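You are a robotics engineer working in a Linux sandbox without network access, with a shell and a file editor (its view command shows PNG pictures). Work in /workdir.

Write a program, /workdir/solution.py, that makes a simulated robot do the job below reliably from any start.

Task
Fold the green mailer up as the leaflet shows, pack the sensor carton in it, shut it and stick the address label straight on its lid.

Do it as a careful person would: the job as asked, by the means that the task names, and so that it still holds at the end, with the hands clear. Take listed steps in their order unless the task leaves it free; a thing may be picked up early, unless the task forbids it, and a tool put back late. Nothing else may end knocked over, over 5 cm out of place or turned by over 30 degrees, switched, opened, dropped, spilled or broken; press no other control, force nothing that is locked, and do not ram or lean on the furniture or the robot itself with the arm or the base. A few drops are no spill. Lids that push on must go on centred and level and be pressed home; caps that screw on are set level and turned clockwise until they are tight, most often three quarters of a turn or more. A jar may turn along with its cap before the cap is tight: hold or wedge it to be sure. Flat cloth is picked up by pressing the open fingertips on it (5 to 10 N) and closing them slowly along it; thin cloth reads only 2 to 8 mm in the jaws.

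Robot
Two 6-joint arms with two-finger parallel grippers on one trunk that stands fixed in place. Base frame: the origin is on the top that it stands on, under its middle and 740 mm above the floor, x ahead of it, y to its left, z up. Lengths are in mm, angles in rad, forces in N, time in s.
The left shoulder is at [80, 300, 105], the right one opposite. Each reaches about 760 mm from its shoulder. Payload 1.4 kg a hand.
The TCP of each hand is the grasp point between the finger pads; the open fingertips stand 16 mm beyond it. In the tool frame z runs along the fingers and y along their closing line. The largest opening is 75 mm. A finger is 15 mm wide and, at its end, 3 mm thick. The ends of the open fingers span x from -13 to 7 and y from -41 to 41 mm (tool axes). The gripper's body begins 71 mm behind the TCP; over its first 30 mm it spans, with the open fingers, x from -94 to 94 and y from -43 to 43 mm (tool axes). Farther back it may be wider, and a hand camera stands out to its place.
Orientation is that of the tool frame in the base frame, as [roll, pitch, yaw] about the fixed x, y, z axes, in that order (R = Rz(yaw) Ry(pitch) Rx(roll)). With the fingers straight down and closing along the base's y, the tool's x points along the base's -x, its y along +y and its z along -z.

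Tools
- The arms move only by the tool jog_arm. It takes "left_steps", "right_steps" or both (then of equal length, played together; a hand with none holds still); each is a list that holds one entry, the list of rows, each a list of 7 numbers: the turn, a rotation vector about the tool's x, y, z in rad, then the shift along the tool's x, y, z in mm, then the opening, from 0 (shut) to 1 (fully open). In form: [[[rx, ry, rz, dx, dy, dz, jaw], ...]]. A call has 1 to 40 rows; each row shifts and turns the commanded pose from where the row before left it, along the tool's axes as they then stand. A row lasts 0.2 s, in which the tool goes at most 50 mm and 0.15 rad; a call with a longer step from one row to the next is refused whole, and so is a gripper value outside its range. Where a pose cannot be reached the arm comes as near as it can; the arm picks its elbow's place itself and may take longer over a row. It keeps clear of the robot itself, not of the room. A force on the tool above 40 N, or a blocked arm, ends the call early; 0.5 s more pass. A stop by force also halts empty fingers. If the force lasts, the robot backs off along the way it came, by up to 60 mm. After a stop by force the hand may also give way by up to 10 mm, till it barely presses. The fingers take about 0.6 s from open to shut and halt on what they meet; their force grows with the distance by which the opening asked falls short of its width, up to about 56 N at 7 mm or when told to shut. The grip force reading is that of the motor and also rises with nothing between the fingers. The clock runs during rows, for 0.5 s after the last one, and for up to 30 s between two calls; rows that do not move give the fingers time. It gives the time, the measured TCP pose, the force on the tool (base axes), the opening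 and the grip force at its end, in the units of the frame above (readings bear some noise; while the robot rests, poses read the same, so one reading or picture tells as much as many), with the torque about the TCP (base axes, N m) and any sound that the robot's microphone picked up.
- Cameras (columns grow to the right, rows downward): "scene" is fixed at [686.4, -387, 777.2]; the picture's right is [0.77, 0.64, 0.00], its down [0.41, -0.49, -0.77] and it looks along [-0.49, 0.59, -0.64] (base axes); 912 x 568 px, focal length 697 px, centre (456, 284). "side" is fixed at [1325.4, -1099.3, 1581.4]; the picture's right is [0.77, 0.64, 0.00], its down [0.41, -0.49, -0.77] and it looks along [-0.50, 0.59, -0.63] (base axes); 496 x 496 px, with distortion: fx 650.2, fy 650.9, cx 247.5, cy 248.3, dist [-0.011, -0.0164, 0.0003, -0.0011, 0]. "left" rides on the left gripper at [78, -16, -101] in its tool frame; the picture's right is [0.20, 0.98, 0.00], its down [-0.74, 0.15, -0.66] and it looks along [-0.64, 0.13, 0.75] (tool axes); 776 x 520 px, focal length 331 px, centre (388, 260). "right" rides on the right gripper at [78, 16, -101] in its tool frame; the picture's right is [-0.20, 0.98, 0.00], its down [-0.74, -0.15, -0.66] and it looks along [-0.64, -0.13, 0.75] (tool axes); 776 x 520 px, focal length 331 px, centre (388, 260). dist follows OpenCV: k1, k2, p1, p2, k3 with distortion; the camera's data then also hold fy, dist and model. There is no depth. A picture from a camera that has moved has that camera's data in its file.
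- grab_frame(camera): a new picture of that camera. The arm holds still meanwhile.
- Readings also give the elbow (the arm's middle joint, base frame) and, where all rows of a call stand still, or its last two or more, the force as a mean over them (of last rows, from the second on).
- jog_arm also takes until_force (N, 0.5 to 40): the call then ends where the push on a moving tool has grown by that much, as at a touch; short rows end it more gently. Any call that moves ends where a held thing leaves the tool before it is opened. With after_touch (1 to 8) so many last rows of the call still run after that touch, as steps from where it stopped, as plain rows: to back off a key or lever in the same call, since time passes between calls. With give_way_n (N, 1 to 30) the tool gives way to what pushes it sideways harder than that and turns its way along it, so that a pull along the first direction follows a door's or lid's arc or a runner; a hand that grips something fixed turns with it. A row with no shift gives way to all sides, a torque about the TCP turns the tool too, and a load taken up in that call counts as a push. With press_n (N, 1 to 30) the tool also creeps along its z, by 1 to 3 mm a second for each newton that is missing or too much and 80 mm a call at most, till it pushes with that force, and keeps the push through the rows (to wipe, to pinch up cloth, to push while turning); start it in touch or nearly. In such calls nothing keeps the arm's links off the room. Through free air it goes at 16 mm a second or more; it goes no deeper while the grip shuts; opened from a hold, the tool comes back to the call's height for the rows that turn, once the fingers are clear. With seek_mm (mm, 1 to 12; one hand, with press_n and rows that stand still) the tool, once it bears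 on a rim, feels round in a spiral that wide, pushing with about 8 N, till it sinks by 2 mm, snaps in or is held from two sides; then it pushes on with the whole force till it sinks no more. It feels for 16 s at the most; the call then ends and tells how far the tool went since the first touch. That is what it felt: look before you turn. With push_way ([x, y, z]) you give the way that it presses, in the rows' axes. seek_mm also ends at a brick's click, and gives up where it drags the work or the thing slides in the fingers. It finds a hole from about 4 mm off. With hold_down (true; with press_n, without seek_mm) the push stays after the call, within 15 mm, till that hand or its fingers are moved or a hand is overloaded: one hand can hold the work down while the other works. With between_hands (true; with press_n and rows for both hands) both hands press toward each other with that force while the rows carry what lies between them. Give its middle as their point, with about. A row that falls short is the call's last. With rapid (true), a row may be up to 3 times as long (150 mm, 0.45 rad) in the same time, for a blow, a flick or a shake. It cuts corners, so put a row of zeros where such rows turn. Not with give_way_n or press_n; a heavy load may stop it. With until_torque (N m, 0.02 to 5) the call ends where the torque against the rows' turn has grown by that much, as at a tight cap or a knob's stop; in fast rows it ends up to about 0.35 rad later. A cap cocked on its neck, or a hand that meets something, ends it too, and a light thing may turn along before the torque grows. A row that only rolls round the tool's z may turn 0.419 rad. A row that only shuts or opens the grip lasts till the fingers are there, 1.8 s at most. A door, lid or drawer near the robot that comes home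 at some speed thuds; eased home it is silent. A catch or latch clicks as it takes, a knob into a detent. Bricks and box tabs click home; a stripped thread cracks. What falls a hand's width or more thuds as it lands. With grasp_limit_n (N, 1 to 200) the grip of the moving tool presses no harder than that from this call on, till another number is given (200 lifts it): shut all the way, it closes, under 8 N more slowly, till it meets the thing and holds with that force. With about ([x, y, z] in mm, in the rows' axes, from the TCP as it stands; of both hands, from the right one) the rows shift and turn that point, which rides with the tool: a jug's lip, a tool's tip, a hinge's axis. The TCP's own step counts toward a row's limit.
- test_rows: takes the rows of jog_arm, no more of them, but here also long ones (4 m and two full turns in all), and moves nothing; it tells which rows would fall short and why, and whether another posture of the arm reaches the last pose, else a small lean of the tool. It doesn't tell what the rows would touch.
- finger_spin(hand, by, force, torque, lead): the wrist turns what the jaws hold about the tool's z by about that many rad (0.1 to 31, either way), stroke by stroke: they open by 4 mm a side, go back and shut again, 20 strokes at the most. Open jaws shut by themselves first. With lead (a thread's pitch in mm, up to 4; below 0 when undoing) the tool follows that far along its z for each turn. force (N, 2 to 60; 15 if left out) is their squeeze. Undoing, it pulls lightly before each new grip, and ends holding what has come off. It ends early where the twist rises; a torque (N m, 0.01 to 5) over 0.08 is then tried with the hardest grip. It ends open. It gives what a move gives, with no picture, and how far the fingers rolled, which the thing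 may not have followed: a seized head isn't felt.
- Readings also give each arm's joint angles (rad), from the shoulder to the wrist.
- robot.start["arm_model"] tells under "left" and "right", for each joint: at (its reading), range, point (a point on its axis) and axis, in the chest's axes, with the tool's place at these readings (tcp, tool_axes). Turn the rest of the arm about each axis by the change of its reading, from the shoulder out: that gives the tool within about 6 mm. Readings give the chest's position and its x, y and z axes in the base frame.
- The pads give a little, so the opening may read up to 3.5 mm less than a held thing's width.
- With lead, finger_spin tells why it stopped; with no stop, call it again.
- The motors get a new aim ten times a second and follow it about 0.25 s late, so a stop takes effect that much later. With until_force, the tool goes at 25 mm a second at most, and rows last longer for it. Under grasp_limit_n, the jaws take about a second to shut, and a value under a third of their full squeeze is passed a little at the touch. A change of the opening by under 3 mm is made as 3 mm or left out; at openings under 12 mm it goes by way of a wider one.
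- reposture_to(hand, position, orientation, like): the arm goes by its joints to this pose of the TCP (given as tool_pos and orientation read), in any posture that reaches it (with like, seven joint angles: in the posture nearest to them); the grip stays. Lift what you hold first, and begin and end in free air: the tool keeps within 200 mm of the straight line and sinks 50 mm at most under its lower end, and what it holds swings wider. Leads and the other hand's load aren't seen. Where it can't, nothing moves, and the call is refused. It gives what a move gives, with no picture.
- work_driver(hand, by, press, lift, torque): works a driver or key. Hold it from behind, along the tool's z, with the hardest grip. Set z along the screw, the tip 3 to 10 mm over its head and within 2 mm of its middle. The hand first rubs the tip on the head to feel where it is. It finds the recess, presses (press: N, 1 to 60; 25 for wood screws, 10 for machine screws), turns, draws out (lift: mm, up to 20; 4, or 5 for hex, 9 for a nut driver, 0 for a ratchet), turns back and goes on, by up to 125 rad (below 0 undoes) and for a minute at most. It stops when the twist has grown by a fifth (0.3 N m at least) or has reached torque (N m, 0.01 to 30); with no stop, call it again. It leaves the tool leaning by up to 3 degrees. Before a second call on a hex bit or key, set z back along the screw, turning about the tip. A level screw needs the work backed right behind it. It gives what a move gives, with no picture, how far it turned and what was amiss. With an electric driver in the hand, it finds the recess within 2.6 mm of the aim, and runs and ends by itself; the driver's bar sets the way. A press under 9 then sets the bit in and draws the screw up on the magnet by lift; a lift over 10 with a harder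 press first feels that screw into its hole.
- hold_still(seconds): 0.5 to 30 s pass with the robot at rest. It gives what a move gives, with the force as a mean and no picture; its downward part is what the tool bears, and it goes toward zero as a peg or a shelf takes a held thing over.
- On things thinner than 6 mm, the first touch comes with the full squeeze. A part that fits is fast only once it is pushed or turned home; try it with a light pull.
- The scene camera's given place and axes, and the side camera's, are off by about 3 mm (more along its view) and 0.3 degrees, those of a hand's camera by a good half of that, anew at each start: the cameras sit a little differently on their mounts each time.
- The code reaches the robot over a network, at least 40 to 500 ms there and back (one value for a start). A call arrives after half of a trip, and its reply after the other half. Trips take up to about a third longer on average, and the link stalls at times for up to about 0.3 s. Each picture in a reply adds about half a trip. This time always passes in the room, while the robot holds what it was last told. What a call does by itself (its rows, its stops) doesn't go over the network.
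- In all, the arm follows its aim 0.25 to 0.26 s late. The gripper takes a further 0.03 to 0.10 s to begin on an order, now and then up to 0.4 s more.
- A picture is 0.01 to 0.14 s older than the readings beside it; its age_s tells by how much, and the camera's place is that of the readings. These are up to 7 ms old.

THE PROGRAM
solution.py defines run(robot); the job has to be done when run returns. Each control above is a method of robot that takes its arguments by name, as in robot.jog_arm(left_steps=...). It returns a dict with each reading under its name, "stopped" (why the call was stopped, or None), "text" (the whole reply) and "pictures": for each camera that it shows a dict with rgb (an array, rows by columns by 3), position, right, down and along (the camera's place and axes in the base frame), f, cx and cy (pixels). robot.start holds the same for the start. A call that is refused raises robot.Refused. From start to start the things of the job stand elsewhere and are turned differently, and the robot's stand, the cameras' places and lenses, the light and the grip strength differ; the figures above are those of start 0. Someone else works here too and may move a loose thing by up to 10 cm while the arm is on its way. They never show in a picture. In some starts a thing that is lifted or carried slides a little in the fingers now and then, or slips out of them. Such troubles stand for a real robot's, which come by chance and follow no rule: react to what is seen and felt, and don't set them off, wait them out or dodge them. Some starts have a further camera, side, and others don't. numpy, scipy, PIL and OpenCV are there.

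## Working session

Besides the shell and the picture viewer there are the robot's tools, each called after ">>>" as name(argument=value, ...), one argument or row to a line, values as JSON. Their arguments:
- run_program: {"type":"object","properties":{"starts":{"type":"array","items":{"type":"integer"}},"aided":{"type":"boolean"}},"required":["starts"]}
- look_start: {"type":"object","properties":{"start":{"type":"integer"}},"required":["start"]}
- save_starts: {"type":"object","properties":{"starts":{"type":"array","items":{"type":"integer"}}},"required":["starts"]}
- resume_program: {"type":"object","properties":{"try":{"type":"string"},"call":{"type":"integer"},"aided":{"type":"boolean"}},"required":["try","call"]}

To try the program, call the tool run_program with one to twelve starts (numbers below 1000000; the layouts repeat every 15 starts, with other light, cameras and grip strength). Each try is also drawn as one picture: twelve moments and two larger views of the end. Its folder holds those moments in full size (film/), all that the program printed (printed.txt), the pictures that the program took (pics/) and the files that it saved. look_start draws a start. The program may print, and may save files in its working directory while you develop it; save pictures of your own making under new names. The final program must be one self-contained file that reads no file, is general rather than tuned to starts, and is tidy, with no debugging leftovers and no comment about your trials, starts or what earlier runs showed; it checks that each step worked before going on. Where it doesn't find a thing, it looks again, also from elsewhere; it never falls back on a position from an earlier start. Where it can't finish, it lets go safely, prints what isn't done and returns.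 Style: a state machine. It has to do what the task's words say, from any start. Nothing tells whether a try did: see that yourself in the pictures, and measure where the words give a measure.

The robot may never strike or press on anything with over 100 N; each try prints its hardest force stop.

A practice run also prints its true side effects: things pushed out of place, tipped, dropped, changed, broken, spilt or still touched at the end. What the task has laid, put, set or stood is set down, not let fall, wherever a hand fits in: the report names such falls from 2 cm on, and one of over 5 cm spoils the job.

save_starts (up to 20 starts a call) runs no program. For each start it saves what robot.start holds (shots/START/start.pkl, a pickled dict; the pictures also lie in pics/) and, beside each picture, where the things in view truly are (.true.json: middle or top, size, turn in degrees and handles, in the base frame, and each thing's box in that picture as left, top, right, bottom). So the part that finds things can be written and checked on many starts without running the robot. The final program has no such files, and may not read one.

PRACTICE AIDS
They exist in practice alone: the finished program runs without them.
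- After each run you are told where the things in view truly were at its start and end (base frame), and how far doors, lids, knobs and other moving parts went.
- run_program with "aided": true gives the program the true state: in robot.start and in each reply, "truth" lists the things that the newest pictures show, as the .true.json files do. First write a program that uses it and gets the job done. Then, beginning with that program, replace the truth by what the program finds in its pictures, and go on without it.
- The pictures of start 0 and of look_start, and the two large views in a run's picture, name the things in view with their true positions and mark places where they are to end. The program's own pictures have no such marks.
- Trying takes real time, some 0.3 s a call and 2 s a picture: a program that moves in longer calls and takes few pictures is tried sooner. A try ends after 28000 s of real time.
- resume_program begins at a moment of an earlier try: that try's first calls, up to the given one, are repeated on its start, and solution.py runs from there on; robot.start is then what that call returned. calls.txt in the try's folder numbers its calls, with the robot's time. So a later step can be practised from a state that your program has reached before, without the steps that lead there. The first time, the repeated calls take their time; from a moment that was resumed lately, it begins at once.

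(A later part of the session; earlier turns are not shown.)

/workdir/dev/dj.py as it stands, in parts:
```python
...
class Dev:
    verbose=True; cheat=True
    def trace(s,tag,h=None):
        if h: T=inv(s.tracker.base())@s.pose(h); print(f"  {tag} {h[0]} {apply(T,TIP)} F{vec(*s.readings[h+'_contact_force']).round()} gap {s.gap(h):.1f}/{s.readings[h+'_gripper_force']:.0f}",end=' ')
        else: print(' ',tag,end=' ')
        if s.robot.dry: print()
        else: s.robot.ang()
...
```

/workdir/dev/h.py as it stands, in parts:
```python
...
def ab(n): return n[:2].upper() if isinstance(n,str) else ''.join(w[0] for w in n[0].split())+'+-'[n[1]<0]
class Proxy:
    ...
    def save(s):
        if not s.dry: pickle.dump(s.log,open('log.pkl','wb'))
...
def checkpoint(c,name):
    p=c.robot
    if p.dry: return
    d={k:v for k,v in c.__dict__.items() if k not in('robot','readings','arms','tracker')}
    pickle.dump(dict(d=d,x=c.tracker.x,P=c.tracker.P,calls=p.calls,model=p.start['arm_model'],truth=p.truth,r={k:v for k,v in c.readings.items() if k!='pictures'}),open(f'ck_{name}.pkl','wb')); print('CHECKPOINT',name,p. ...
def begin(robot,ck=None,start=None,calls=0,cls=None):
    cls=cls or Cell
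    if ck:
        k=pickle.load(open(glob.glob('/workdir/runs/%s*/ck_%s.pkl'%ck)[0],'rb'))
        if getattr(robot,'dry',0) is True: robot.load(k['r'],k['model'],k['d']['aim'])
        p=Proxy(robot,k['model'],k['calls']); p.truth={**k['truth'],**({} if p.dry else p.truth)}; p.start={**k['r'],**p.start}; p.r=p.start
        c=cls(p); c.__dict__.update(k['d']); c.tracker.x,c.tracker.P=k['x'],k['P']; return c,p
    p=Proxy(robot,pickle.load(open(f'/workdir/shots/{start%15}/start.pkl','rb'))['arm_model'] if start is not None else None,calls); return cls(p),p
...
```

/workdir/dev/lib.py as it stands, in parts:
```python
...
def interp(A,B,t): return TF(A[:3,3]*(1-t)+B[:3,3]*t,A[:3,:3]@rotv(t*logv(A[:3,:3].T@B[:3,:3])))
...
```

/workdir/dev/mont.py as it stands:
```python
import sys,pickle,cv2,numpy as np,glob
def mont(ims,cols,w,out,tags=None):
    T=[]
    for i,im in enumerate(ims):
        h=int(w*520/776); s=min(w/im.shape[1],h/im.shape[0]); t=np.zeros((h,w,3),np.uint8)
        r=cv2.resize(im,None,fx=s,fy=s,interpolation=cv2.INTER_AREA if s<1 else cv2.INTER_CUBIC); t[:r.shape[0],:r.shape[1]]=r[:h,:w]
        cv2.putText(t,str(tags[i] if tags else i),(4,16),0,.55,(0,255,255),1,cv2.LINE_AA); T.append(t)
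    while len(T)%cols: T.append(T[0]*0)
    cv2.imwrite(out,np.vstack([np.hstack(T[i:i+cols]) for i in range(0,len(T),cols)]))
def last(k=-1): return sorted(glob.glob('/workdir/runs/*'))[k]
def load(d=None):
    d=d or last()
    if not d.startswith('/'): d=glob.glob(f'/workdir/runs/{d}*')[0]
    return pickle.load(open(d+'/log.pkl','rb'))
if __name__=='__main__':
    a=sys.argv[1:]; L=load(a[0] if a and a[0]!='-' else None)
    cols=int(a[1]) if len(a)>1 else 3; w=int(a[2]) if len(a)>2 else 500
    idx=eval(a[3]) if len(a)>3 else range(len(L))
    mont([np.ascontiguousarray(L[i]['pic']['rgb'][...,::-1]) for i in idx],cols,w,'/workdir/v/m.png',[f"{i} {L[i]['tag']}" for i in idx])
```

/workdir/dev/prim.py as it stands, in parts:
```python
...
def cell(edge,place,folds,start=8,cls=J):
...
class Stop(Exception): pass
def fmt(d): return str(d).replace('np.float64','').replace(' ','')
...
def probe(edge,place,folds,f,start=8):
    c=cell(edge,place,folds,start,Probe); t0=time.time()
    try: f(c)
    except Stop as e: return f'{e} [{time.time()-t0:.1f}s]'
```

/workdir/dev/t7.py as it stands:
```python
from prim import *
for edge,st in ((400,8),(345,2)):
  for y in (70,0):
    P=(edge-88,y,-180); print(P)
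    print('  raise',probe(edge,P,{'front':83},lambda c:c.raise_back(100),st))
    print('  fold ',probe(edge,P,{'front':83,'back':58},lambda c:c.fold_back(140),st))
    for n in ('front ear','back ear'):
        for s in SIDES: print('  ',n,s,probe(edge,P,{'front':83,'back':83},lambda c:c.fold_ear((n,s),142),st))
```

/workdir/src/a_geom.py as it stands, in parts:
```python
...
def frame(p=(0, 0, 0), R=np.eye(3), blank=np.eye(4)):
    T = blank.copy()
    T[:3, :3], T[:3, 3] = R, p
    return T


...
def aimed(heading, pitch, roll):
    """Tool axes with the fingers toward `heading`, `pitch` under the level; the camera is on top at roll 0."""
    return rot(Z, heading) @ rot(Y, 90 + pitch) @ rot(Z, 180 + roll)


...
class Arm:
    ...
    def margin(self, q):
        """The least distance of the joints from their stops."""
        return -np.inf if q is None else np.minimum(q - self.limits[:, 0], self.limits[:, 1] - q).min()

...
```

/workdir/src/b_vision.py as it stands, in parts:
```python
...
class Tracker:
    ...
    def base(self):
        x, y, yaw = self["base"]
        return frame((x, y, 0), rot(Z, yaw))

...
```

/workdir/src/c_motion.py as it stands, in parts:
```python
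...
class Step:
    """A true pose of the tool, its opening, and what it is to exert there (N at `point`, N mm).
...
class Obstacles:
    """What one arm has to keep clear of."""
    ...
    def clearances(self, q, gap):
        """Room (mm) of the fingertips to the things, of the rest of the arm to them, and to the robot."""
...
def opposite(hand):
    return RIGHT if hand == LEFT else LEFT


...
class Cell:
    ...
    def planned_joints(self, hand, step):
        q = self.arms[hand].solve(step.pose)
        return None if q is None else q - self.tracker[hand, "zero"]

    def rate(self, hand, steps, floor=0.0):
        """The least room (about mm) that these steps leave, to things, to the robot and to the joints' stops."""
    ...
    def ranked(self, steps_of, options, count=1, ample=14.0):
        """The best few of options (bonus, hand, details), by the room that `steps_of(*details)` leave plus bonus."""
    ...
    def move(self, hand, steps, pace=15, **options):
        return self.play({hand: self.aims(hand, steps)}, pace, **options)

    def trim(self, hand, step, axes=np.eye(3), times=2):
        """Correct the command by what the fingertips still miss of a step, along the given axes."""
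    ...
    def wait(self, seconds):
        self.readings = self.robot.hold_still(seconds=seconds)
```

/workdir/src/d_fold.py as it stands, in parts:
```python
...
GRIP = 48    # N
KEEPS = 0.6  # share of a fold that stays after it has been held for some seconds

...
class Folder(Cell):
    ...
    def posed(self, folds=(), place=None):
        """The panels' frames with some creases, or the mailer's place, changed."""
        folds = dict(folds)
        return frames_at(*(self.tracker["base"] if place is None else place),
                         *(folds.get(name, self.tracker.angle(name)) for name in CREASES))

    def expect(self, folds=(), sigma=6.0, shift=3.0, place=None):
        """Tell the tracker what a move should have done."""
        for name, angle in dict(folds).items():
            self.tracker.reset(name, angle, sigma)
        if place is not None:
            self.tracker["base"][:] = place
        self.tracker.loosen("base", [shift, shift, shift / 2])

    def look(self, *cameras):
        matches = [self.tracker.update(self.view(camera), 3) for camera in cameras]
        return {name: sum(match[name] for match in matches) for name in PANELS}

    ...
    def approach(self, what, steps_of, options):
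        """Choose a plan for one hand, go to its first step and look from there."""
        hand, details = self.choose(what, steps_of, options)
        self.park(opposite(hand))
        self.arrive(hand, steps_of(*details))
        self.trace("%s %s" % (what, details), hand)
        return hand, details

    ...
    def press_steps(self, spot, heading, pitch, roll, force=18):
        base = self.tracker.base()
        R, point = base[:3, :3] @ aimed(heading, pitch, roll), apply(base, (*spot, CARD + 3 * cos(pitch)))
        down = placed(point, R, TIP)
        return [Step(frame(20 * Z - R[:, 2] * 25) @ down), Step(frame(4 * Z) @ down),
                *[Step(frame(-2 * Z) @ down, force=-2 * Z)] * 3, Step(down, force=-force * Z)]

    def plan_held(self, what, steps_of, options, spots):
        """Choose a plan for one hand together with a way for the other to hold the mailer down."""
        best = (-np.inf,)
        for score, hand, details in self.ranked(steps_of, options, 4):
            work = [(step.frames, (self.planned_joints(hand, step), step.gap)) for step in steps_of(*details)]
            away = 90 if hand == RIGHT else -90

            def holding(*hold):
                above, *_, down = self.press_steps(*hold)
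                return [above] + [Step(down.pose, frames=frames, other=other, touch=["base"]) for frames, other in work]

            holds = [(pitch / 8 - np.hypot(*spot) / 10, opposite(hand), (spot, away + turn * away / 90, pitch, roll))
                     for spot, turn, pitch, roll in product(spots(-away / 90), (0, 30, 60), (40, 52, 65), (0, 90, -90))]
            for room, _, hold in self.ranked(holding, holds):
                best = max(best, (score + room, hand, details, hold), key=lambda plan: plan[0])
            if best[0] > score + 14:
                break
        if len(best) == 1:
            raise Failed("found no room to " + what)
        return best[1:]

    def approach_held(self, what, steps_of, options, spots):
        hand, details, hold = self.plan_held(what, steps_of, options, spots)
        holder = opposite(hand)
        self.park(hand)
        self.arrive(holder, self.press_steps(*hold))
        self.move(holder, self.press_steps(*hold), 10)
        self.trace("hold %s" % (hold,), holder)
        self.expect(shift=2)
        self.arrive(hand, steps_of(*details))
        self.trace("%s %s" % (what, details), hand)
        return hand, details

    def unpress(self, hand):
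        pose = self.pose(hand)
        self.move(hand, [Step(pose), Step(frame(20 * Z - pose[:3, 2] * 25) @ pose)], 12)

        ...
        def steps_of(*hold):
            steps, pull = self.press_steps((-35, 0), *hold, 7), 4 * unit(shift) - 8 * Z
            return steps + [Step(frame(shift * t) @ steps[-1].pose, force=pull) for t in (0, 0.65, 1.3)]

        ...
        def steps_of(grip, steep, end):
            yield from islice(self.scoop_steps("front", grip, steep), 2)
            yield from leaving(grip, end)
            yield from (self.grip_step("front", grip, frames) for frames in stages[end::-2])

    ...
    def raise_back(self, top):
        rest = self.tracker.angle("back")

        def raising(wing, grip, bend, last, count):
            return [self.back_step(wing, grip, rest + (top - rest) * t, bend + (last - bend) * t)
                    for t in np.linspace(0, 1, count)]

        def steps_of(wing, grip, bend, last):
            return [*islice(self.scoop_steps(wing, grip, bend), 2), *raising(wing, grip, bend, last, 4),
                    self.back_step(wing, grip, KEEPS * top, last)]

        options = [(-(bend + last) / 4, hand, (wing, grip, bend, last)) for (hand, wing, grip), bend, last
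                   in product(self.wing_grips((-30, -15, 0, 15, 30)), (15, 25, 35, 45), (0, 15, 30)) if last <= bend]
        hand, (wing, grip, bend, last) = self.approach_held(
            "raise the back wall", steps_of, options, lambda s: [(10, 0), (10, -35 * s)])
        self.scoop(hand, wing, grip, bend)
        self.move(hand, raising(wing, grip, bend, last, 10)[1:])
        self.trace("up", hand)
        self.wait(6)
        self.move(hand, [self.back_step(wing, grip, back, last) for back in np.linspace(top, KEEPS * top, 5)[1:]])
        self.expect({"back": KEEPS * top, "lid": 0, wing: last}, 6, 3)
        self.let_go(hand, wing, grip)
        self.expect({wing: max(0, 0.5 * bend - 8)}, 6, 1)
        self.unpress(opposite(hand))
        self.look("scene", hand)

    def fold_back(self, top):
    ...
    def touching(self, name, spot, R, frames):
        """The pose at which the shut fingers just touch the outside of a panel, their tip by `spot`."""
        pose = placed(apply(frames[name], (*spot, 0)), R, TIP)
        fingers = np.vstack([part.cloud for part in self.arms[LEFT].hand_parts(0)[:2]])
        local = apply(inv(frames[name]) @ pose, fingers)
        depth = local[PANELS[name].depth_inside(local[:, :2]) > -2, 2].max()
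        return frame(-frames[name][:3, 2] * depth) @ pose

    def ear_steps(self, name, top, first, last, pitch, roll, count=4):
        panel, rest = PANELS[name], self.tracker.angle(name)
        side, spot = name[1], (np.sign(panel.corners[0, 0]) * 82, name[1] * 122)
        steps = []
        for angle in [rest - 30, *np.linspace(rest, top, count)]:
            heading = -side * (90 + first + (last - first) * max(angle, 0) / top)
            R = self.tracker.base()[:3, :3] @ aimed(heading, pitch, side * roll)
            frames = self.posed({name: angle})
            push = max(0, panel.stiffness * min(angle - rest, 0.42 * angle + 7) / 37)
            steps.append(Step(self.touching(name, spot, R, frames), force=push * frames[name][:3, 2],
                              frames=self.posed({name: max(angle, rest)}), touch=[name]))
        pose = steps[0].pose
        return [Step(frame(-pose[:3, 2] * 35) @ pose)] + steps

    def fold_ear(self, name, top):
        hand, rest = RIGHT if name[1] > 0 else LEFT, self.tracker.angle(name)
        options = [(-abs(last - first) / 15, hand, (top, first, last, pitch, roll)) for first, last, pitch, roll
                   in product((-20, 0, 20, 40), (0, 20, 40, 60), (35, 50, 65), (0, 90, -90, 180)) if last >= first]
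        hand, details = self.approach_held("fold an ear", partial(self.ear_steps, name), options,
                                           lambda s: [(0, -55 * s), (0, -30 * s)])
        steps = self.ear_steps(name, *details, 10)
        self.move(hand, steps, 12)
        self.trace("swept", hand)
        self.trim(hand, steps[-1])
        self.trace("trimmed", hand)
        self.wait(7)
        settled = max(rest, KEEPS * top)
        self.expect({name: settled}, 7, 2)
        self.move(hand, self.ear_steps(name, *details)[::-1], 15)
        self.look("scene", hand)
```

View /workdir/start0/pics/000_scene.png

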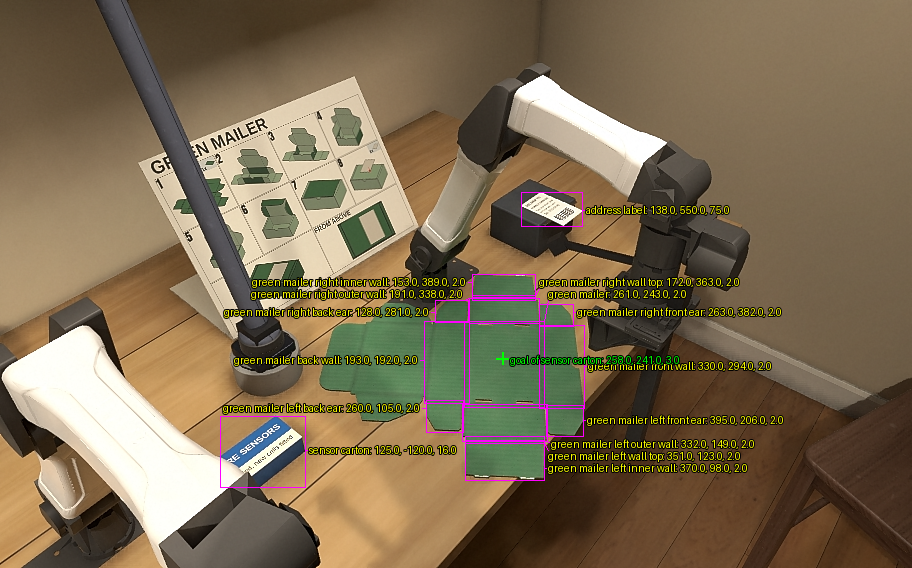

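```bash
cd /workdir/dev; cat > t12.py <<'E'
from prim import *
c=cell(400,(312,70,-180),{'front':83},8,Probe)
for hand,away in ((LEFT,90),(RIGHT,-90)):
  for turn in (0,30,60,-30):
    for pitch in (40,52,65):
      out=[]
      for roll in (0,90,-90):
        st=c.press_steps((10,0),away+turn*away/90,pitch,roll)
        q=c.planned_joints(hand,st[-1]); m=np.degrees(c.arms[hand].margin(q))
        if q is None: out.append('far'); continue
        out.append(f"{m:.0f} {np.round(Obstacles(c,hand,None,None,['base']).clearances(q,0))} {np.round(Obstacles(c,hand,None,None,[]).clearances(c.planned_joints(hand,st[0]),0))}")
      print(hand,turn,pitch,out)
E
python3 t12.py
```

```text
left 0 40 ['6 [ -2. -37. 136.] [ 28.  -8. 138.]', '29 [  3.   1. 119.] [ 27.  27. 105.]', '-27 [  3. -16. 103.] [  6. -11. 111.]']
left 0 52 ['4 [  1. -13. 141.] [ 35.  -6. 135.]', '35 [  3.  14. 131.] [ 32.  39. 120.]', '-25 [  3. -17. 117.] [ 11.   4. 111.]']
left 0 65 ['0 [  2.  -6. 146.] [ 38.  13. 135.]', '42 [  3.  28. 142.] [ 33.  40. 132.]', '-22 [  3. -15. 132.] [ 16.  15. 121.]']
left 30 40 ['-40 [ -2. -37.  44.] [  7. -17.  34.]', '5 [ 3. -9. 95.] [15. -9. 92.]', '-4 [  3. -16.  57.] [ -2. -10.  55.]']
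left 30 52 ['-39 [  1. -17.  70.] [  8. -12.  76.]', '16 [  3.  -3. 122.] [ 18.   1. 124.]', '8 [  3. -17.  97.] [  4.   1. 101.]']
left 30 65 ['-39 [  2. -17. 108.] [  7.  -1. 113.]', '29 [  3.   1. 149.] [ 23.  18. 153.]', '17 [  3. -15. 134.] [ 11.  13. 141.]']
left 60 40 ['-44 [ -2. -37.  40.] [ -4. -10.  28.]', '-4 [  3. -17.  60.] [ 4. -9. 57.]', '3 [  2. -14.  88.] [-3. -4. 85.]']
left 60 52 ['-43 [  1. -17.  68.] [-4. -7. 73.]', '8 [  3. -17. 100.] [ 10.   4. 104.]', '15 [  2. -14. 115.] [  4.   5. 107.]']
left 60 65 ['-43 [  2. -17. 108.] [  0.   0. 115.]', '20 [  3. -15. 137.] [ 19.  19. 144.]', '28 [  3. -11. 113.] [ 11.  14. 106.]']
left -30 40 ['35 [ -2. -37. 168.] [ 28.  -1. 158.]', '31 [  3.   1. 113.] [27. 27. 99.]', '-43 [  3.  -7. 151.] [ 28.   6. 142.]']
left -30 52 ['38 [  1. -13. 174.] [ 36.  12. 173.]', '34 [  3.  14. 117.] [ 30.  42. 104.]', '-53 [  3.  -8. 157.] [ 30.  13. 149.]']
left -30 65 ['35 [  2.   9. 175.] [ 37.  38. 175.]', '35 [  3.  28. 120.] [ 33.  39. 108.]', '-62 [  3.  -9. 157.] [ 32.  24. 149.]']
right 0 40 ['-25 [ -2. -37. 176.] [ 28.  -8. 167.]', '-1 [  3. -17. 145.] [  7. -11. 146.]', '40 [  3.   2. 144.] [ 30.  28. 157.]']
right 0 52 ['-22 [  1. -13. 178.] [ 35.  -6. 174.]', '-4 [  3. -16. 145.] [ 12.   4. 146.]', '51 [  3.  14. 147.] [ 30.  39. 162.]']
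right 0 65 ['-21 [  2.  -6. 176.] [ 40.  13. 179.]', '-4 [  3. -14. 145.] [ 17.  15. 147.]', '52 [  3.  28. 153.] [ 36.  40. 168.]']
right 30 40 ['-59 [ -2. -37. 128.] [  7. -17. 127.]', '21 [  3. -17. 108.] [ -0. -10. 101.]', '22 [  3.  -9. 118.] [ 14.  -9. 116.]']
right 30 52 ['-58 [  1. -17. 134.] [  7. -12. 129.]', '30 [  3. -17. 116.] [  5.   1. 109.]', '35 [  3.  -5. 131.] [ 17.   1. 136.]']
right 30 65 ['-58 [  2. -17. 137.] [  9.  -1. 136.]', '30 [  3. -14. 118.] [ 12.  13. 117.]', '37 [  3.   2. 152.] [ 24.  17. 159.]']
right 60 40 ['-33 [ -2. -37.  50.] [ -4. -11.  57.]', '35 [  3. -13.  70.] [-3. -4. 59.]', '6 [  3. -17. 109.] [  5.  -9. 107.]']
right 60 52 ['-30 [  1. -17.  89.] [-3. -8. 77.]', '46 [  3. -13.  83.] [ 4.  5. 77.]', '4 [  3. -16. 131.] [ 11.   4. 125.]']
right 60 65 ['-29 [  2. -17. 105.] [  0.   0. 102.]', '56 [  3. -12.  96.] [12. 13. 69.]', '4 [  3. -15. 141.] [ 18.  19. 139.]']
right -30 40 ['20 [ -2. -37. 199.] [ 28.  -1. 189.]', '-47 [  3.  -6. 171.] [ 27.   6. 186.]', '39 [  3.   1. 165.] [ 27.  26. 146.]']
right -30 52 ['18 [  1. -13. 195.] [ 36.  12. 188.]', '-45 [  3.  -8. 165.] [ 29.  13. 178.]', '39 [  3.  14. 164.] [ 29.  42. 145.]']
right -30 65 ['15 [  2.   9. 181.] [ 36.  38. 175.]', '-41 [  3.  -9. 158.] [ 32.  24. 169.]', '32 [  3.  28. 153.] [ 33.  40. 141.]']
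```

```bash
cd /workdir/dev; sed -i 's/product(spots(-away \/ 90), (0, 30, 60), (40, 52, 65), (0, 90, -90))/product(spots(away \/ 90), (-30, 0, 30), (40, 52, 65), (0, 90, -90))/' ../src/d_fold.py; cat > t12.py <<'E'
from prim import *
class P2(J):
    def approach_held(s,what,steps_of,options,spots):
        for score,hand,d in s.ranked(steps_of,options,3):
            print(what,score,hand,fmt(d))
            work=[(st.frames,(s.planned_joints(hand,st),st.gap)) for st in steps_of(*d)]
            away=90 if hand==RIGHT else -90; o=opposite(hand)
            for hold in [(spots(away/90)[-1],away*k,52,away) for k in (1,2/3)]:
                q=s.planned_joints(o,s.press_steps(*hold)[-1])
                print('   ',hold,[np.round(Obstacles(s,o,f,ot,['base']).clearances(q,0))[1:].tolist() for f,ot in work])
        raise Stop('')
for folds,f in (({'front':83},lambda c:c.raise_back(100)),({'front':83,'back':83},lambda c:c.fold_ear(('front ear',1),142)),({'front':83,'back':83},lambda c:c.fold_ear(('back ear',1),142))):
    c=cell(400,(312,70,-180),folds,8,P2)
    try: f(c)
    except Stop: pass
E
python3 t12.py
```

```text
raise the back wall 3.1355679482354066 right (('wing',1),((-180,103),0,1),15,0)
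    ((10, -35.0), 90, 52, 90) [[13.0, 109.0], [13.0, 109.0], [13.0, 109.0], [1.0, 96.0], [-13.0, 109.0], [-35.0, 109.0], [-10.0, 109.0]]
    ((10, -35.0), 60.0, 52, 90) [[13.0, 104.0], [13.0, 102.0], [13.0, 95.0], [-9.0, 49.0], [-17.0, 64.0], [-21.0, 85.0], [-17.0, 56.0]]
raise the back wall 0.6355679482354066 right (('wing',1),((-180,103),0,1),25,0)
    ((10, -35.0), 90, 52, 90) [[13.0, 109.0], [13.0, 109.0], [13.0, 109.0], [1.0, 95.0], [-13.0, 109.0], [-35.0, 109.0], [-10.0, 109.0]]
    ((10, -35.0), 60.0, 52, 90) [[13.0, 98.0], [13.0, 87.0], [13.0, 77.0], [-9.0, 48.0], [-17.0, 65.0], [-21.0, 85.0], [-17.0, 56.0]]
raise the back wall -1.8644320517645934 right (('wing',1),((-180,103),0,1),35,0)
    ((10, -35.0), 90, 52, 90) [[13.0, 109.0], [13.0, 109.0], [13.0, 109.0], [1.0, 95.0], [-13.0, 109.0], [-35.0, 109.0], [-10.0, 109.0]]
    ((10, -35.0), 60.0, 52, 90) [[13.0, 76.0], [13.0, 71.0], [13.0, 59.0], [-9.0, 46.0], [-17.0, 65.0], [-21.0, 85.0], [-17.0, 56.0]]
fold an ear 14.0 right (142,0,0,50,180)
    ((0, -30.0), 90, 52, 90) [[-17.0, 115.0], [-17.0, 94.0], [-17.0, 102.0], [-17.0, 98.0], [-17.0, 78.0], [-17.0, 57.0]]
    ((0, -30.0), 60.0, 52, 90) [[-38.0, 110.0], [-38.0, 109.0], [-38.0, 109.0], [-38.0, 95.0], [-38.0, 70.0], [-38.0, 53.0]]
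fold an ear 14.0 right (142,0,0,65,180)
    ((0, -30.0), 90, 52, 90) [[-17.0, 104.0], [-17.0, 73.0], [-17.0, 83.0], [-17.0, 83.0], [-17.0, 60.0], [-17.0, 36.0]]
    ((0, -30.0), 60.0, 52, 90) [[-38.0, 110.0], [-38.0, 86.0], [-38.0, 85.0], [-38.0, 77.0], [-38.0, 47.0], [-38.0, 33.0]]
fold an ear 12.666666666666666 right (142,-20,0,50,180)
    ((0, -30.0), 90, 52, 90) [[-17.0, 106.0], [-17.0, 86.0], [-17.0, 99.0], [-17.0, 97.0], [-17.0, 77.0], [-17.0, 57.0]]
    ((0, -30.0), 60.0, 52, 90) [[-38.0, 110.0], [-38.0, 104.0], [-38.0, 107.0], [-38.0, 94.0], [-38.0, 67.0], [-38.0, 53.0]]
fold an ear -1.3025132946304059 right (142,40,60,50,-90)
    ((0, -30.0), 90, 52, 90) [[-17.0, 111.0], [-17.0, 97.0], [-17.0, 115.0], [-17.0, 106.0], [-17.0, 78.0], [-17.0, 50.0]]
    ((0, -30.0), 60.0, 52, 90) [[-38.0, 67.0], [-38.0, 52.0], [-38.0, 72.0], [-38.0, 89.0], [-38.0, 77.0], [-38.0, 49.0]]
```

```bash
cd /workdir/dev; python3 - <<'E'
import re
s=open('../src/d_fold.py').read()
s=s.replace("product(spots(away / 90), (-30, 0, 30), (40, 52, 65), (0, 90, -90))]","product(\n                         spots(away / 90), (-60, -30, 0, 30, 60), (45, 60, 75), (0, 90, -90, 180))]")
s=s.replace("lambda s: [(10, 0), (10, -35 * s)]","lambda s: [(10, 0), (10, -45 * s), (30, -45 * s)]")
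s=s.replace("lambda s: [(0, -55 * s), (0, -30 * s)]","lambda s: [(15, -60 * s), (15, -30 * s), (30, -60 * s)]")
s=s.replace("in product((-20, 0, 20, 40), (0, 20, 40, 60), (35, 50, 65), (0, 90, -90, 180)) if last >= first]","in product(range(-40, 41, 20), range(-40, 61, 20), (35, 50, 65), (0, 90, -90, 180)) if last >= first]")
open('../src/d_fold.py','w').write(s)
E
python3 t7.py
```

```text
(312, 70, -180)
  raise 7 r (('wing',1),((-180,103),0,1),15,0) hold ((30,-45.0),90.0,75,180) [3.5s]
  fold  4 r (('wing',1),((-180,103),15,1),(0.0),-12) [0.1s]
   front ear 1 17 r (142,-20,-20,50,180) hold ((30,-60.0),60.0,60,180) [2.6s]
   front ear -1 11 l (142,0,0,50,180) hold ((15,60.0),-60.0,60,180) [3.0s]
   back ear 1 0 r (142,40,60,50,-90) hold ((15,-60.0),60.0,75,180) [1.3s]
   back ear -1 -- (worker alone: False) [1.3s]
(312, 0, -180)
  raise -- (worker alone: False) [0.3s]
  fold  8 l (('wing',-1),((-180,-103),-15,-1),(12.0),-12) [0.1s]
   front ear 1 17 r (142,-20,-20,50,180) hold ((30,-60.0),60.0,60,180) [2.7s]
   front ear -1 17 l (142,-20,-20,50,180) hold ((30,60.0),-60.0,60,180) [2.8s]
   back ear 1 0 r (142,40,60,50,-90) hold ((15,-60.0),60.0,75,180) [1.4s]
   back ear -1 -- (worker alone: False) [1.5s]
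(257, 70, -180)
  raise 6 r (('wing',1),((-180,103),15,1),15,0) hold ((30,-45.0),90.0,75,180) [3.4s]
  fold  8 r (('wing',1),((-180,103),45,1),(12.0),-12) [0.2s]
   front ear 1 18 r (142,0,0,65,180) hold ((30,-60.0),60.0,45,180) [2.5s]
   front ear -1 12 l (142,-20,0,65,180) hold ((30,60.0),-60.0,45,180) [3.0s]
   back ear 1 0 r (142,40,60,50,-90) hold ((15,-60.0),60.0,75,180) [1.4s]
   back ear -1 -- (worker alone: False) [1.3s]
(257, 0, -180)
  raise 3 l (('wing',-1),((-180,-103),-15,-1),35,0) hold ((30,45.0),-90.0,75,180) [3.6s]
  fold  2 l (('wing',-1),((-180,-103),-15,1),(0.0),-12) [0.1s]
   front ear 1 16 r (142,-40,0,50,180) hold ((15,-60.0),60.0,60,180) [2.8s]
   front ear -1 16 l (142,-40,0,50,180) hold ((15,60.0),-60.0,60,180) [2.8s]
   back ear 1 0 r (142,40,60,50,-90) hold ((15,-60.0),60.0,75,180) [1.3s]
   back ear -1 -- (worker alone: False) [1.4s]
```

```bash
cd /workdir/dev; cat > t12.py <<'E'
from prim import *
import sys
place=eval(sys.argv[1]); edge=float(sys.argv[2])
c=cell(edge,place,{'front':83,'back':83},8,Probe)
for side,hand in ((1,RIGHT),(-1,LEFT)):
  name=('back ear',side)
  for roll in (0,90,-90,180):
    print(hand,'roll',roll,' cols: heading -40..80 for angles -30,0,40,90,142')
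    for pitch in (20,35,50,65):
      row=[]
      for angle in (-30,0,40,90,142):
        o=''
        for hd in range(-40,81,20):
            R=c.tracker.base()[:3,:3]@aimed(-side*(90+hd),pitch,side*roll); f=c.posed({name:angle})
            r=c.rate(hand,[Step(c.touching(name,(-82,side*124),R,f),frames=c.posed({name:max(angle,0)}),touch=[name])],-5)
            o+=' .' if r<0 else '%2d'%min(9,r/2)
        row.append(o)
      if any(ch.isdigit() for r in row for ch in r): print('  ',pitch,' |'.join(row))
E
python3 t12.py "(325,0,-180)" 400
```

```text
right roll 0  cols: heading -40..80 for angles -30,0,40,90,142
   50  . 6 2 . . . . | 0 3 3 . . . . | 3 4 4 . . . . | . 0 4 . . . . | . . . . . . .
   65  . . 4 . . . . | 1 . 1 . . . . | 2 5 3 . . . . | . . . . . . . | . . . . . . .
right roll 90  cols: heading -40..80 for angles -30,0,40,90,142
   35  . . . . . . . | . . . . . . . | . . . . . . 2 | . . . . . . . | . . . . . . .
   50  . . . . . . . | . . . . . . . | . . . . 0 0 1 | . . . . . . . | . . . . . . .
   65  . . . . . . . | . . . . . . . | . . . . . . . | . . . . 3 4 4 | . . . . 3 3 3
right roll -90  cols: heading -40..80 for angles -30,0,40,90,142
   20  . . 4 . . . . | . . . . . . . | . 0 . . . . . | . . 0 0 . . . | . . . . . . .
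   35  . 4 7 7 2 . . | . 5 6 5 3 1 . | . 2 5 7 3 . . | . . . 2 1 . . | . . . . . . .
   50  . 5 5 7 2 . . | . . 0 . . . . | . . . 1 5 6 5 | . . . . 3 2 . | . . . . . 0 .
   65  0 2 5 3 . . . | . . . . . . . | . . . . . . 1 | . . . . . 1 1 | . . . . . . .
right roll 180  cols: heading -40..80 for angles -30,0,40,90,142
   35  . . . . . . . | . . . . . . . | . . . 0 3 2 4 | . . . 1 3 2 . | . . . . 1 5 4
   50  . . . . . . . | . . . . . . . | . . . . . . . | . . . . . 0 2 | . . . . . . 0
left roll 0  cols: heading -40..80 for angles -30,0,40,90,142
   50  . 6 2 . . . . | 0 3 3 . . . . | 3 4 4 . . . . | . 0 4 . . . . | . . . . . . .
   65  . . 4 . . . . | 1 . 1 . . . . | 2 5 3 . . . . | . . . . . . . | . . . . . . .
left roll 90  cols: heading -40..80 for angles -30,0,40,90,142
   35  . . . . . . . | . . . . . . . | . . . . . . 2 | . . . . . . . | . . . . . . .
   50  . . . . . . . | . . . . . . . | . . . . 0 0 1 | . . . . . . . | . . . . . . .
   65  . . . . . . . | . . . . . . . | . . . . . . . | . . . . 3 4 4 | . . . . 3 3 3
left roll -90  cols: heading -40..80 for angles -30,0,40,90,142
   20  . . 4 . . . . | . . . . . . . | . 0 . . . . . | . . 1 0 . . . | . . . . . . .
   35  . 3 7 7 2 . . | . 5 6 6 3 1 0 | . 2 6 7 3 . . | . . . 2 1 . . | . . . . . . .
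   50  . 5 5 6 2 . . | . . . . . . . | . . . 2 6 6 5 | . . . . 2 2 . | . . . . . . .
   65  0 2 5 3 . . . | . . . . . . . | . . . . . 0 1 | . . . . . 2 1 | . . . . . . .
left roll 180  cols: heading -40..80 for angles -30,0,40,90,142
   35  . . . . . . . | . . . . . . . | . . . 0 3 2 4 | . . . 0 3 2 5 | . . . . 1 5 5
   50  . . . . . . . | . . . . . . . | . . . . . . . | . . . . . 0 2 | . . . . . . 0
```

```bash
cd /workdir/dev; cat > t12.py <<'E'
from prim import *
import sys
place=eval(sys.argv[1]); edge=float(sys.argv[2]); back=float(sys.argv[3])
c=cell(edge,place,{'front':83,'back':back},8,Probe)
side,hand=1,RIGHT; name=('back ear',side)
H=range(-20,101,20); Pt=(25,35,45,55,65); Ro=range(-210,121,30); A=(-25,0,35,70,105,145)
G=np.full((len(A),len(H),len(Pt),len(Ro)),-9.)
for a,angle in enumerate(A):
  f=c.posed({name:angle}); fo=c.posed({name:max(angle,0)})
  for (i,hd),(j,pitch),(k,roll) in product(enumerate(H),enumerate(Pt),enumerate(Ro)):
    R=c.tracker.base()[:3,:3]@aimed(-side*(90+hd),pitch,side*roll)
    G[a,i,j,k]=max(-9,c.rate(hand,[Step(c.touching(name,(-84,side*126),R,f),frames=fo,touch=[name])],-5))
from scipy.ndimage import maximum_filter
V=[G[0]]
for a in range(1,len(A)): V.append(np.minimum(G[a],maximum_filter(V[-1],(3,3,3),mode='constant',cval=-9)))
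print([g.max() for g in G],[v.max() for v in V])
idx=np.unravel_index(V[-1].argmax(),V[-1].shape)
for a in range(len(A)-1,-1,-1):
    print(A[a],H[idx[0]],Pt[idx[1]],Ro[idx[2]],G[a][idx].round())
    if a:
        sl=tuple(slice(max(0,i-1),i+2) for i in idx); sub=V[a-1][sl]+0.01*G[a-1][sl]; idx=tuple(s.start+i for s,i in zip(sl,np.unravel_index(sub.argmax(),sub.shape)))
for a in (0,3,5):
    o=np.argsort(-G[a].ravel())[:8]; print(A[a],[(H[i],Pt[j],Ro[k],int(G[a,i,j,k])) for i,j,k in zip(*np.unravel_index(o,G[a].shape))])
E
python3 t12.py "(325,0,-180)" 400 83 & python3 t12.py "(325,0,-180)" 400 70 > o2.txt; wait; cat o2.txt
```

```text
[np.float64(27.077058295087767), np.float64(20.74429387917655), np.float64(20.021558928317866), np.float64(15.462775997951127), np.float64(15.905828001891363), np.float64(12.520987581801318)] [np.float64(27.077058295087767), np.float64(20.74429387917655), np.float64(19.74674173012852), np.float64(15.462775997951127), np.float64(12.162433481821552), np.float64(12.162433481821552)]
145 100 35 -180 13.0
105 80 45 -150 16.0
70 80 45 -150 14.0
35 60 45 -120 12.0
0 40 35 -90 13.0
-25 20 45 -60 12.0
-25 [(0, 45, -60, 27), (0, 55, -60, 21), (0, 25, -120, 20), (20, 55, -60, 19), (-20, 55, 0, 17), (-20, 55, -60, 16), (0, 55, 0, 16), (-20, 45, -30, 16)]
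70 [(20, 35, -90, 15), (40, 55, -60, 15), (80, 45, -150, 13), (60, 65, 120, 13), (100, 35, -180, 13), (20, 45, -60, 13), (100, 45, -150, 12), (40, 55, 120, 12)]
145 [(100, 35, -180, 12), (60, 35, -180, 11), (60, 55, 120, 11), (40, 45, -210, 10), (80, 35, -180, 9), (60, 65, 120, 8), (40, 65, 90, 8), (80, 55, 120, 8)]
[np.float64(20.17062280472709), np.float64(17.925983932547354), np.float64(20.252202797875153), np.float64(30.224951526803288), np.float64(35.13781702469216), np.float64(27.939100773821835)] [np.float64(20.17062280472709), np.float64(17.580956837000315), np.float64(17.580956837000315), np.float64(16.95278844403572), np.float64(16.95278844403572), np.float64(16.95278844403572)]
145 80 45 -180 28.0
105 80 55 -150 23.0
70 80 55 -120 20.0
35 60 55 -90 20.0
0 40 55 -60 17.0
-25 20 55 -60 17.0
-25 [(0, 45, -60, 20), (-20, 55, -30, 18), (20, 55, -60, 16), (0, 25, -120, 16), (-20, 45, -30, 16), (0, 55, -30, 15), (-20, 55, -60, 15), (0, 55, -60, 13)]
70 [(100, 45, -180, 30), (60, 65, 120, 27), (40, 55, -210, 24), (100, 55, -150, 22), (80, 55, -180, 21), (20, 45, -210, 21), (80, 45, -180, 21), (100, 45, -210, 20)]
145 [(80, 45, -180, 27), (80, 45, -150, 25), (100, 45, -180, 22), (100, 45, -210, 22), (60, 65, 120, 22), (60, 55, 120, 20), (60, 55, -210, 19), (40, 55, -210, 18)]
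```

```bash
cd /workdir/dev; python3 - <<'E'
s=open('../src/d_fold.py').read()
i=s.index("    def ear_steps(")
s=s[:i]+'''    def ear_steps(self, name, top, aims, count=5):
        """`aims` are the fingers' heading (from straight inward to the back), pitch and roll at EAR_STAGES."""
        panel, rest = PANELS[name], self.tracker.angle(name)
        side, spot = name[1], (np.sign(panel.corners[0, 0]) * 84, name[1] * 125)
        steps = []
        for angle in [rest - 25, *np.linspace(rest, top, count)]:
            heading, pitch, roll = (np.interp(angle, EAR_STAGES, values) for values in aims)
            R = self.tracker.base()[:3, :3] @ aimed(-side * (90 + heading), pitch, side * roll)
            frames = self.posed({name: angle})
            push = max(0, panel.stiffness * min(angle - rest, 0.42 * angle + 7) / 38)
            steps.append(Step(self.touching(name, spot, R, frames), force=push * frames[name][:3, 2],
                              frames=self.posed({name: max(angle, rest)}), touch=[name]))
        pose = steps[0].pose
        return [Step(frame(-pose[:3, 2] * 35) @ pose)] + steps

    def fold_ear(self, name, top):
        hand, rest = RIGHT if name[1] > 0 else LEFT, self.tracker.angle(name)
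        if name[0] == "back ear":
            aims = [(vec(10, 35, 60, 78, 82, 92) + turn, vec(45, 38, 43, 44, 42, 36) + tilt,
                     vec(-60, -85, -120, -145, -158, -180) + roll)
                    for turn, tilt, roll in product((0, -10, -20), (0, -5, 6), (0, -12, 12))]
        else:
            aims = [np.outer(aim, np.ones(6)) for aim in product((-40, -20, 0, 20), (35, 50, 65), (0, 90, -90, 180))]
        hand, details = self.approach_held("fold an ear", partial(self.ear_steps, name),
                                           [(0, hand, (top, aim)) for aim in aims],
                                           lambda s: [(15, -60 * s), (15, -30 * s), (30, -60 * s)])
        steps = self.ear_steps(name, *details, 12)
        self.move(hand, steps, 12)
        self.trace("swept", hand)
        self.trim(hand, steps[-1])
        self.trace("trimmed", hand)
        self.wait(7)
        self.expect({name: max(rest, KEEPS * top)}, 7, 2)
        self.move(hand, self.ear_steps(name, *details)[::-1], 15)
        self.unpress(opposite(hand))
        self.look("scene", hand)
'''
s=s.replace("KEEPS = 0.6 ","EAR_STAGES = (-25, 0, 35, 70, 105, 145)\nKEEPS = 0.6 ")
open('../src/d_fold.py','w').write(s)
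E
cat > t7.py <<'E'
from prim import *
for edge,st in ((400,8),(345,2)):
  for y in (70,0):
    P=(edge-75,y,-180); print(P)
    for n in ('front ear','back ear'):
        for s in SIDES:
            r=probe(edge,P,{'front':83,'back':83},lambda c:c.fold_ear((n,s),145),st); print('  ',n,s,r[:4],r[r.find('hold'):] if 'hold' in r else r)
E
python3 t7.py
```

```text
(325, 70, -180)
   front ear 1 15 r hold ((30,-60.0),90.0,75,180) [2.7s]
   front ear -1 11 l hold ((15,60.0),-60.0,75,180) [2.7s]
   back ear 1 10 r hold ((15,-60.0),90.0,75,0) [2.7s]
   back ear -1 9 l  hold ((30,60.0),-60.0,45,180) [2.7s]
(325, 0, -180)
   front ear 1 15 r hold ((30,-60.0),90.0,75,180) [2.7s]
   front ear -1 15 l hold ((30,60.0),-90.0,75,180) [2.8s]
   back ear 1 11 r hold ((30,-60.0),60.0,45,180) [2.9s]
   back ear -1 12 l hold ((30,60.0),-60.0,45,180) [2.9s]
(270, 70, -180)
   front ear 1 12 r hold ((15,-60.0),90.0,75,180) [2.6s]
   front ear -1 11 l hold ((15,60.0),-60.0,75,180) [2.7s]
   back ear 1 9 r  hold ((30,-60.0),60.0,45,180) [2.6s]
   back ear -1 3 l  hold ((30,60.0),-60.0,45,180) [2.8s]
(270, 0, -180)
   front ear 1 11 r hold ((15,-60.0),60.0,75,180) [2.7s]
   front ear -1 11 l hold ((15,60.0),-60.0,75,180) [2.7s]
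   back ear 1 5 r  hold ((30,-60.0),60.0,45,180) [2.7s]
   back ear -1 5 l  hold ((30,60.0),-60.0,45,180) [2.9s]
```

```bash
cd /workdir/dev; cat > exp.py <<'E'
from dj import *
from d_fold import *
CK=('023_start1','front')
def run(robot):
    c,p=begin(robot,ck=CK,cls=J)
    try: go(c,p)
    finally: p.save()
def go(c,p):
    t=c.tracker; c.trace('start')
    c.raise_back(100); checkpoint(c,'raise')
    c.fold_back(140); checkpoint(c,'back')
    for n in (('back ear',1),('front ear',1),('back ear',-1),('front ear',-1)):
        c.fold_ear(n,145); checkpoint(c,ab(n))
E
python3 dry.py 023_start1
```

```text
  start 
  hold ((10, 0), 90.0, 75, 180) l [ 34.  -24.6 -31.2] F[ 0.  0. -1.] gap 2.4/0 
  raise the back wall (('wing', 1), ((-180, 103), 0, 1), 15, 0) r [-180.   137.2    7.7] F[-0.  0.  0.] gap 23.4/44 
  around r [-179.9  102.7   -1.6] F[-0.  0.  0.] gap 23.4/44 
  gripped r [-180.   102.2    8.1] F[-0.  0.  0.] gap 2.4/44 
  up r [-44.  103.1 124.1] F[-0.  0.  0.] gap 2.4/44 
  fold the back wall (('wing', 1), ((-180, 103), 15, 1), np.float64(0.0), -12) r [-118.2  138.8  108.5] F[-0.  0.  0.] gap 17.0/44 
  around r [-118.2  103.1  108.5] F[-0.  0.  0.] gap 17.0/44 
  gripped r [-118.2  103.1  108.5] F[-0.  0.  0.] gap 2.4/44 
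  over r [ 56.7 126.3  34. ] F[-0.  0.  0.] gap 2.4/44 
  returned r [-78.3 103.1 122.8] F[-0.  0.  0.] gap 2.4/44 
  hold ((15, -60.0), 60.0, 60, 180) l [ 23.3 -84.3 -27.4] F[ 0.  0. -1.] gap 2.4/0 
  fold an ear (145, (array([ 0., 25., 50., 68., 72., 82.]), array([45., 38., 43., 44., 42., 36.]), array([ -48.,  -73., -108., -133., -146., -168.]))) r [-87.1 141.   50.6] F[-0.  0.  0.] gap 2.4/44 
  swept r [-39.8  45.7  42. ] F[-0.  0.  0.] gap 2.4/44 
  trimmed r [-32.7  54.7  32.4] F[-0.  0.  0.] gap 2.4/44 
  hold ((15, -60.0), 120.0, 75, 180) l [ 44.2 -81.7 -25.9] F[ 0.  0. -1.] gap 2.4/0 
  fold an ear (145, array([[  0.,   0.,   0.,   0.,   0.,   0.],
       [ 50.,  50.,  50.,  50.,  50.,  50.],
       [180., 180., 180., 180., 180., 180.]])) r [ 82.2 141.4  52.6] F[-0.  0.  0.] gap 2.4/44 
  swept r [47.8 51.  32.1] F[-0.  0.  0.] gap 2.4/44 
  trimmed r [32.4 55.8 32.5] F[-0.  0.  0.] gap 2.4/44 Traceback (most recent call last):
  File "/workdir/dev/dry.py", line 30, in <module>
    f=fake(sys.argv[1] if len(sys.argv)>1 else 's8'); t0=time.time(); exp.run(f); print('dry ok, robot s',f.rows*.2,'cpu',round(time.time()-t0,1))
                                                                      ~~~~~~~^^^
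  File "/workdir/dev/exp.py", line 6, in run
    try: go(c,p)
         ~~^^^^^
  File "/workdir/dev/exp.py", line 13, in go
    c.fold_ear(n,145); checkpoint(c,ab(n))
    ~~~~~~~~~~^^^^^^^
  File "/workdir/src/d_fold.py", line 408, in fold_ear
    hand, details = self.approach_held("fold an ear", partial(self.ear_steps, name),
                    ~~~~~~~~~~~~~~~~~~^^^^^^^^^^^^^^^^^^^^^^^^^^^^^^^^^^^^^^^^^^^^^^
                                       [(0, hand, (top, aim)) for aim in aims],
                                       ^^^^^^^^^^^^^^^^^^^^^^^^^^^^^^^^^^^^^^^^
                                       lambda s: [(15, -60 * s), (15, -30 * s), (30, -60 * s)])
                                       ^^^^^^^^^^^^^^^^^^^^^^^^^^^^^^^^^^^^^^^^^^^^^^^^^^^^^^^^
  File "/workdir/src/d_fold.py", line 106, in approach_held
    hand, details, hold = self.plan_held(what, steps_of, options, spots)
                          ~~~~~~~~~~~~~~^^^^^^^^^^^^^^^^^^^^^^^^^^^^^^^^
  File "/workdir/src/d_fold.py", line 102, in plan_held
    raise Failed("found no room to " + what)
c_motion.Failed: found no room to fold an ear
```

```bash
cd /workdir/dev; sed -i "s/(('back ear',1),('front ear',1),('back ear',-1),('front ear',-1))/(('back ear',-1),('back ear',1),('front ear',1),('front ear',-1))/" exp.py; sed -i 's/self.trace("%s %s" % (what, details), hand)/self.trace(what, hand, details)/; s/self.trace("hold %s" % (hold,), holder)/self.trace("hold", holder, hold)/' ../src/d_fold.py; python3 - <<'E'
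s=open('dj.py').read()
s=s.replace("def trace(s,tag,h=None):\n","def trace(s,tag,h=None,d=None):\n        if d is not None: tag+=' '+''.join(str(d).replace('np.float64','').replace('array','').replace('.,',',').split())[:70]\n")
open('dj.py','w').write(s)
E
python3 dry.py 023_start1 2>&1 | tail -22
```

```text
  fold the back wall (('wing',1),((-180,103),15,1),(0.0),-12) r [-118.2  138.8  108.5] F[-0.  0.  0.] gap 17.0/44 
  around r [-118.2  103.1  108.5] F[-0.  0.  0.] gap 17.0/44 
  gripped r [-118.2  103.1  108.5] F[-0.  0.  0.] gap 2.4/44 
  over r [ 56.7 126.3  34. ] F[-0.  0.  0.] gap 2.4/44 
  returned r [-78.3 103.1 122.8] F[-0.  0.  0.] gap 2.4/44 
  hold ((15,60.0),-60.0,60,180) r [ 36.3 103.6 -43.8] F[-0.  0.  0.] gap 2.4/44 
  fold an ear (145,(([0,25,50,68,72,82.]),([51,44,49,50,48,42.]),([-48,-73,-108,-133 l [ -87.1 -138.2   53.1] F[ 0.  0. -1.] gap 2.4/0 
  swept l [-42.7 -44.6  44.9] F[ 0.  0. -1.] gap 2.4/0 
  trimmed l [-32.  -55.5  31.7] F[ 0.  0. -1.] gap 2.4/0 
  hold ((15,-60.0),60.0,60,180) l [ 23.3 -84.3 -27.4] F[ 0.  0. -1.] gap 2.4/0 
  fold an ear (145,(([0,25,50,68,72,82.]),([45,38,43,44,42,36.]),([-48,-73,-108,-133 r [-87.1 141.   50.6] F[-0.  0.  0.] gap 2.4/44 
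  swept r [-39.8  45.7  42. ] F[-0.  0.  0.] gap 2.4/44 
  trimmed r [-32.7  54.7  32.4] F[-0.  0.  0.] gap 2.4/44 
  hold ((15,-60.0),120.0,75,180) l [ 44.2 -81.7 -25.9] F[ 0.  0. -1.] gap 2.4/0 
  fold an ear (145,([[0,0,0,0,0,0.],[50,50,50,50,50,50.],[180,180,180,180,180,180.]] r [ 82.2 141.4  52.6] F[-0.  0.  0.] gap 2.4/44 
  swept r [47.8 51.  32.1] F[-0.  0.  0.] gap 2.4/44 
  trimmed r [32.4 55.8 32.5] F[-0.  0.  0.] gap 2.4/44 
  hold ((15,60.0),-90.0,75,180) r [ 42.9  95.3 -40.9] F[-0.  0.  0.] gap 2.4/44 
  fold an ear (145,([[-20,-20,-20,-20,-20,-20.],[65,65,65,65,65,65.],[0,0,0,0,0,0.]] l [  78.2 -132.1   57.3] F[ 0.  0. -1.] gap 2.4/0 
  swept l [ 44.9 -53.7  34.2] F[ 0.  0. -1.] gap 2.4/0 
  trimmed l [ 30.9 -56.9  32.7] F[ 0.  0. -1.] gap 2.4/0 
dry ok, robot s 150.20000000000002 cpu 21.1
```

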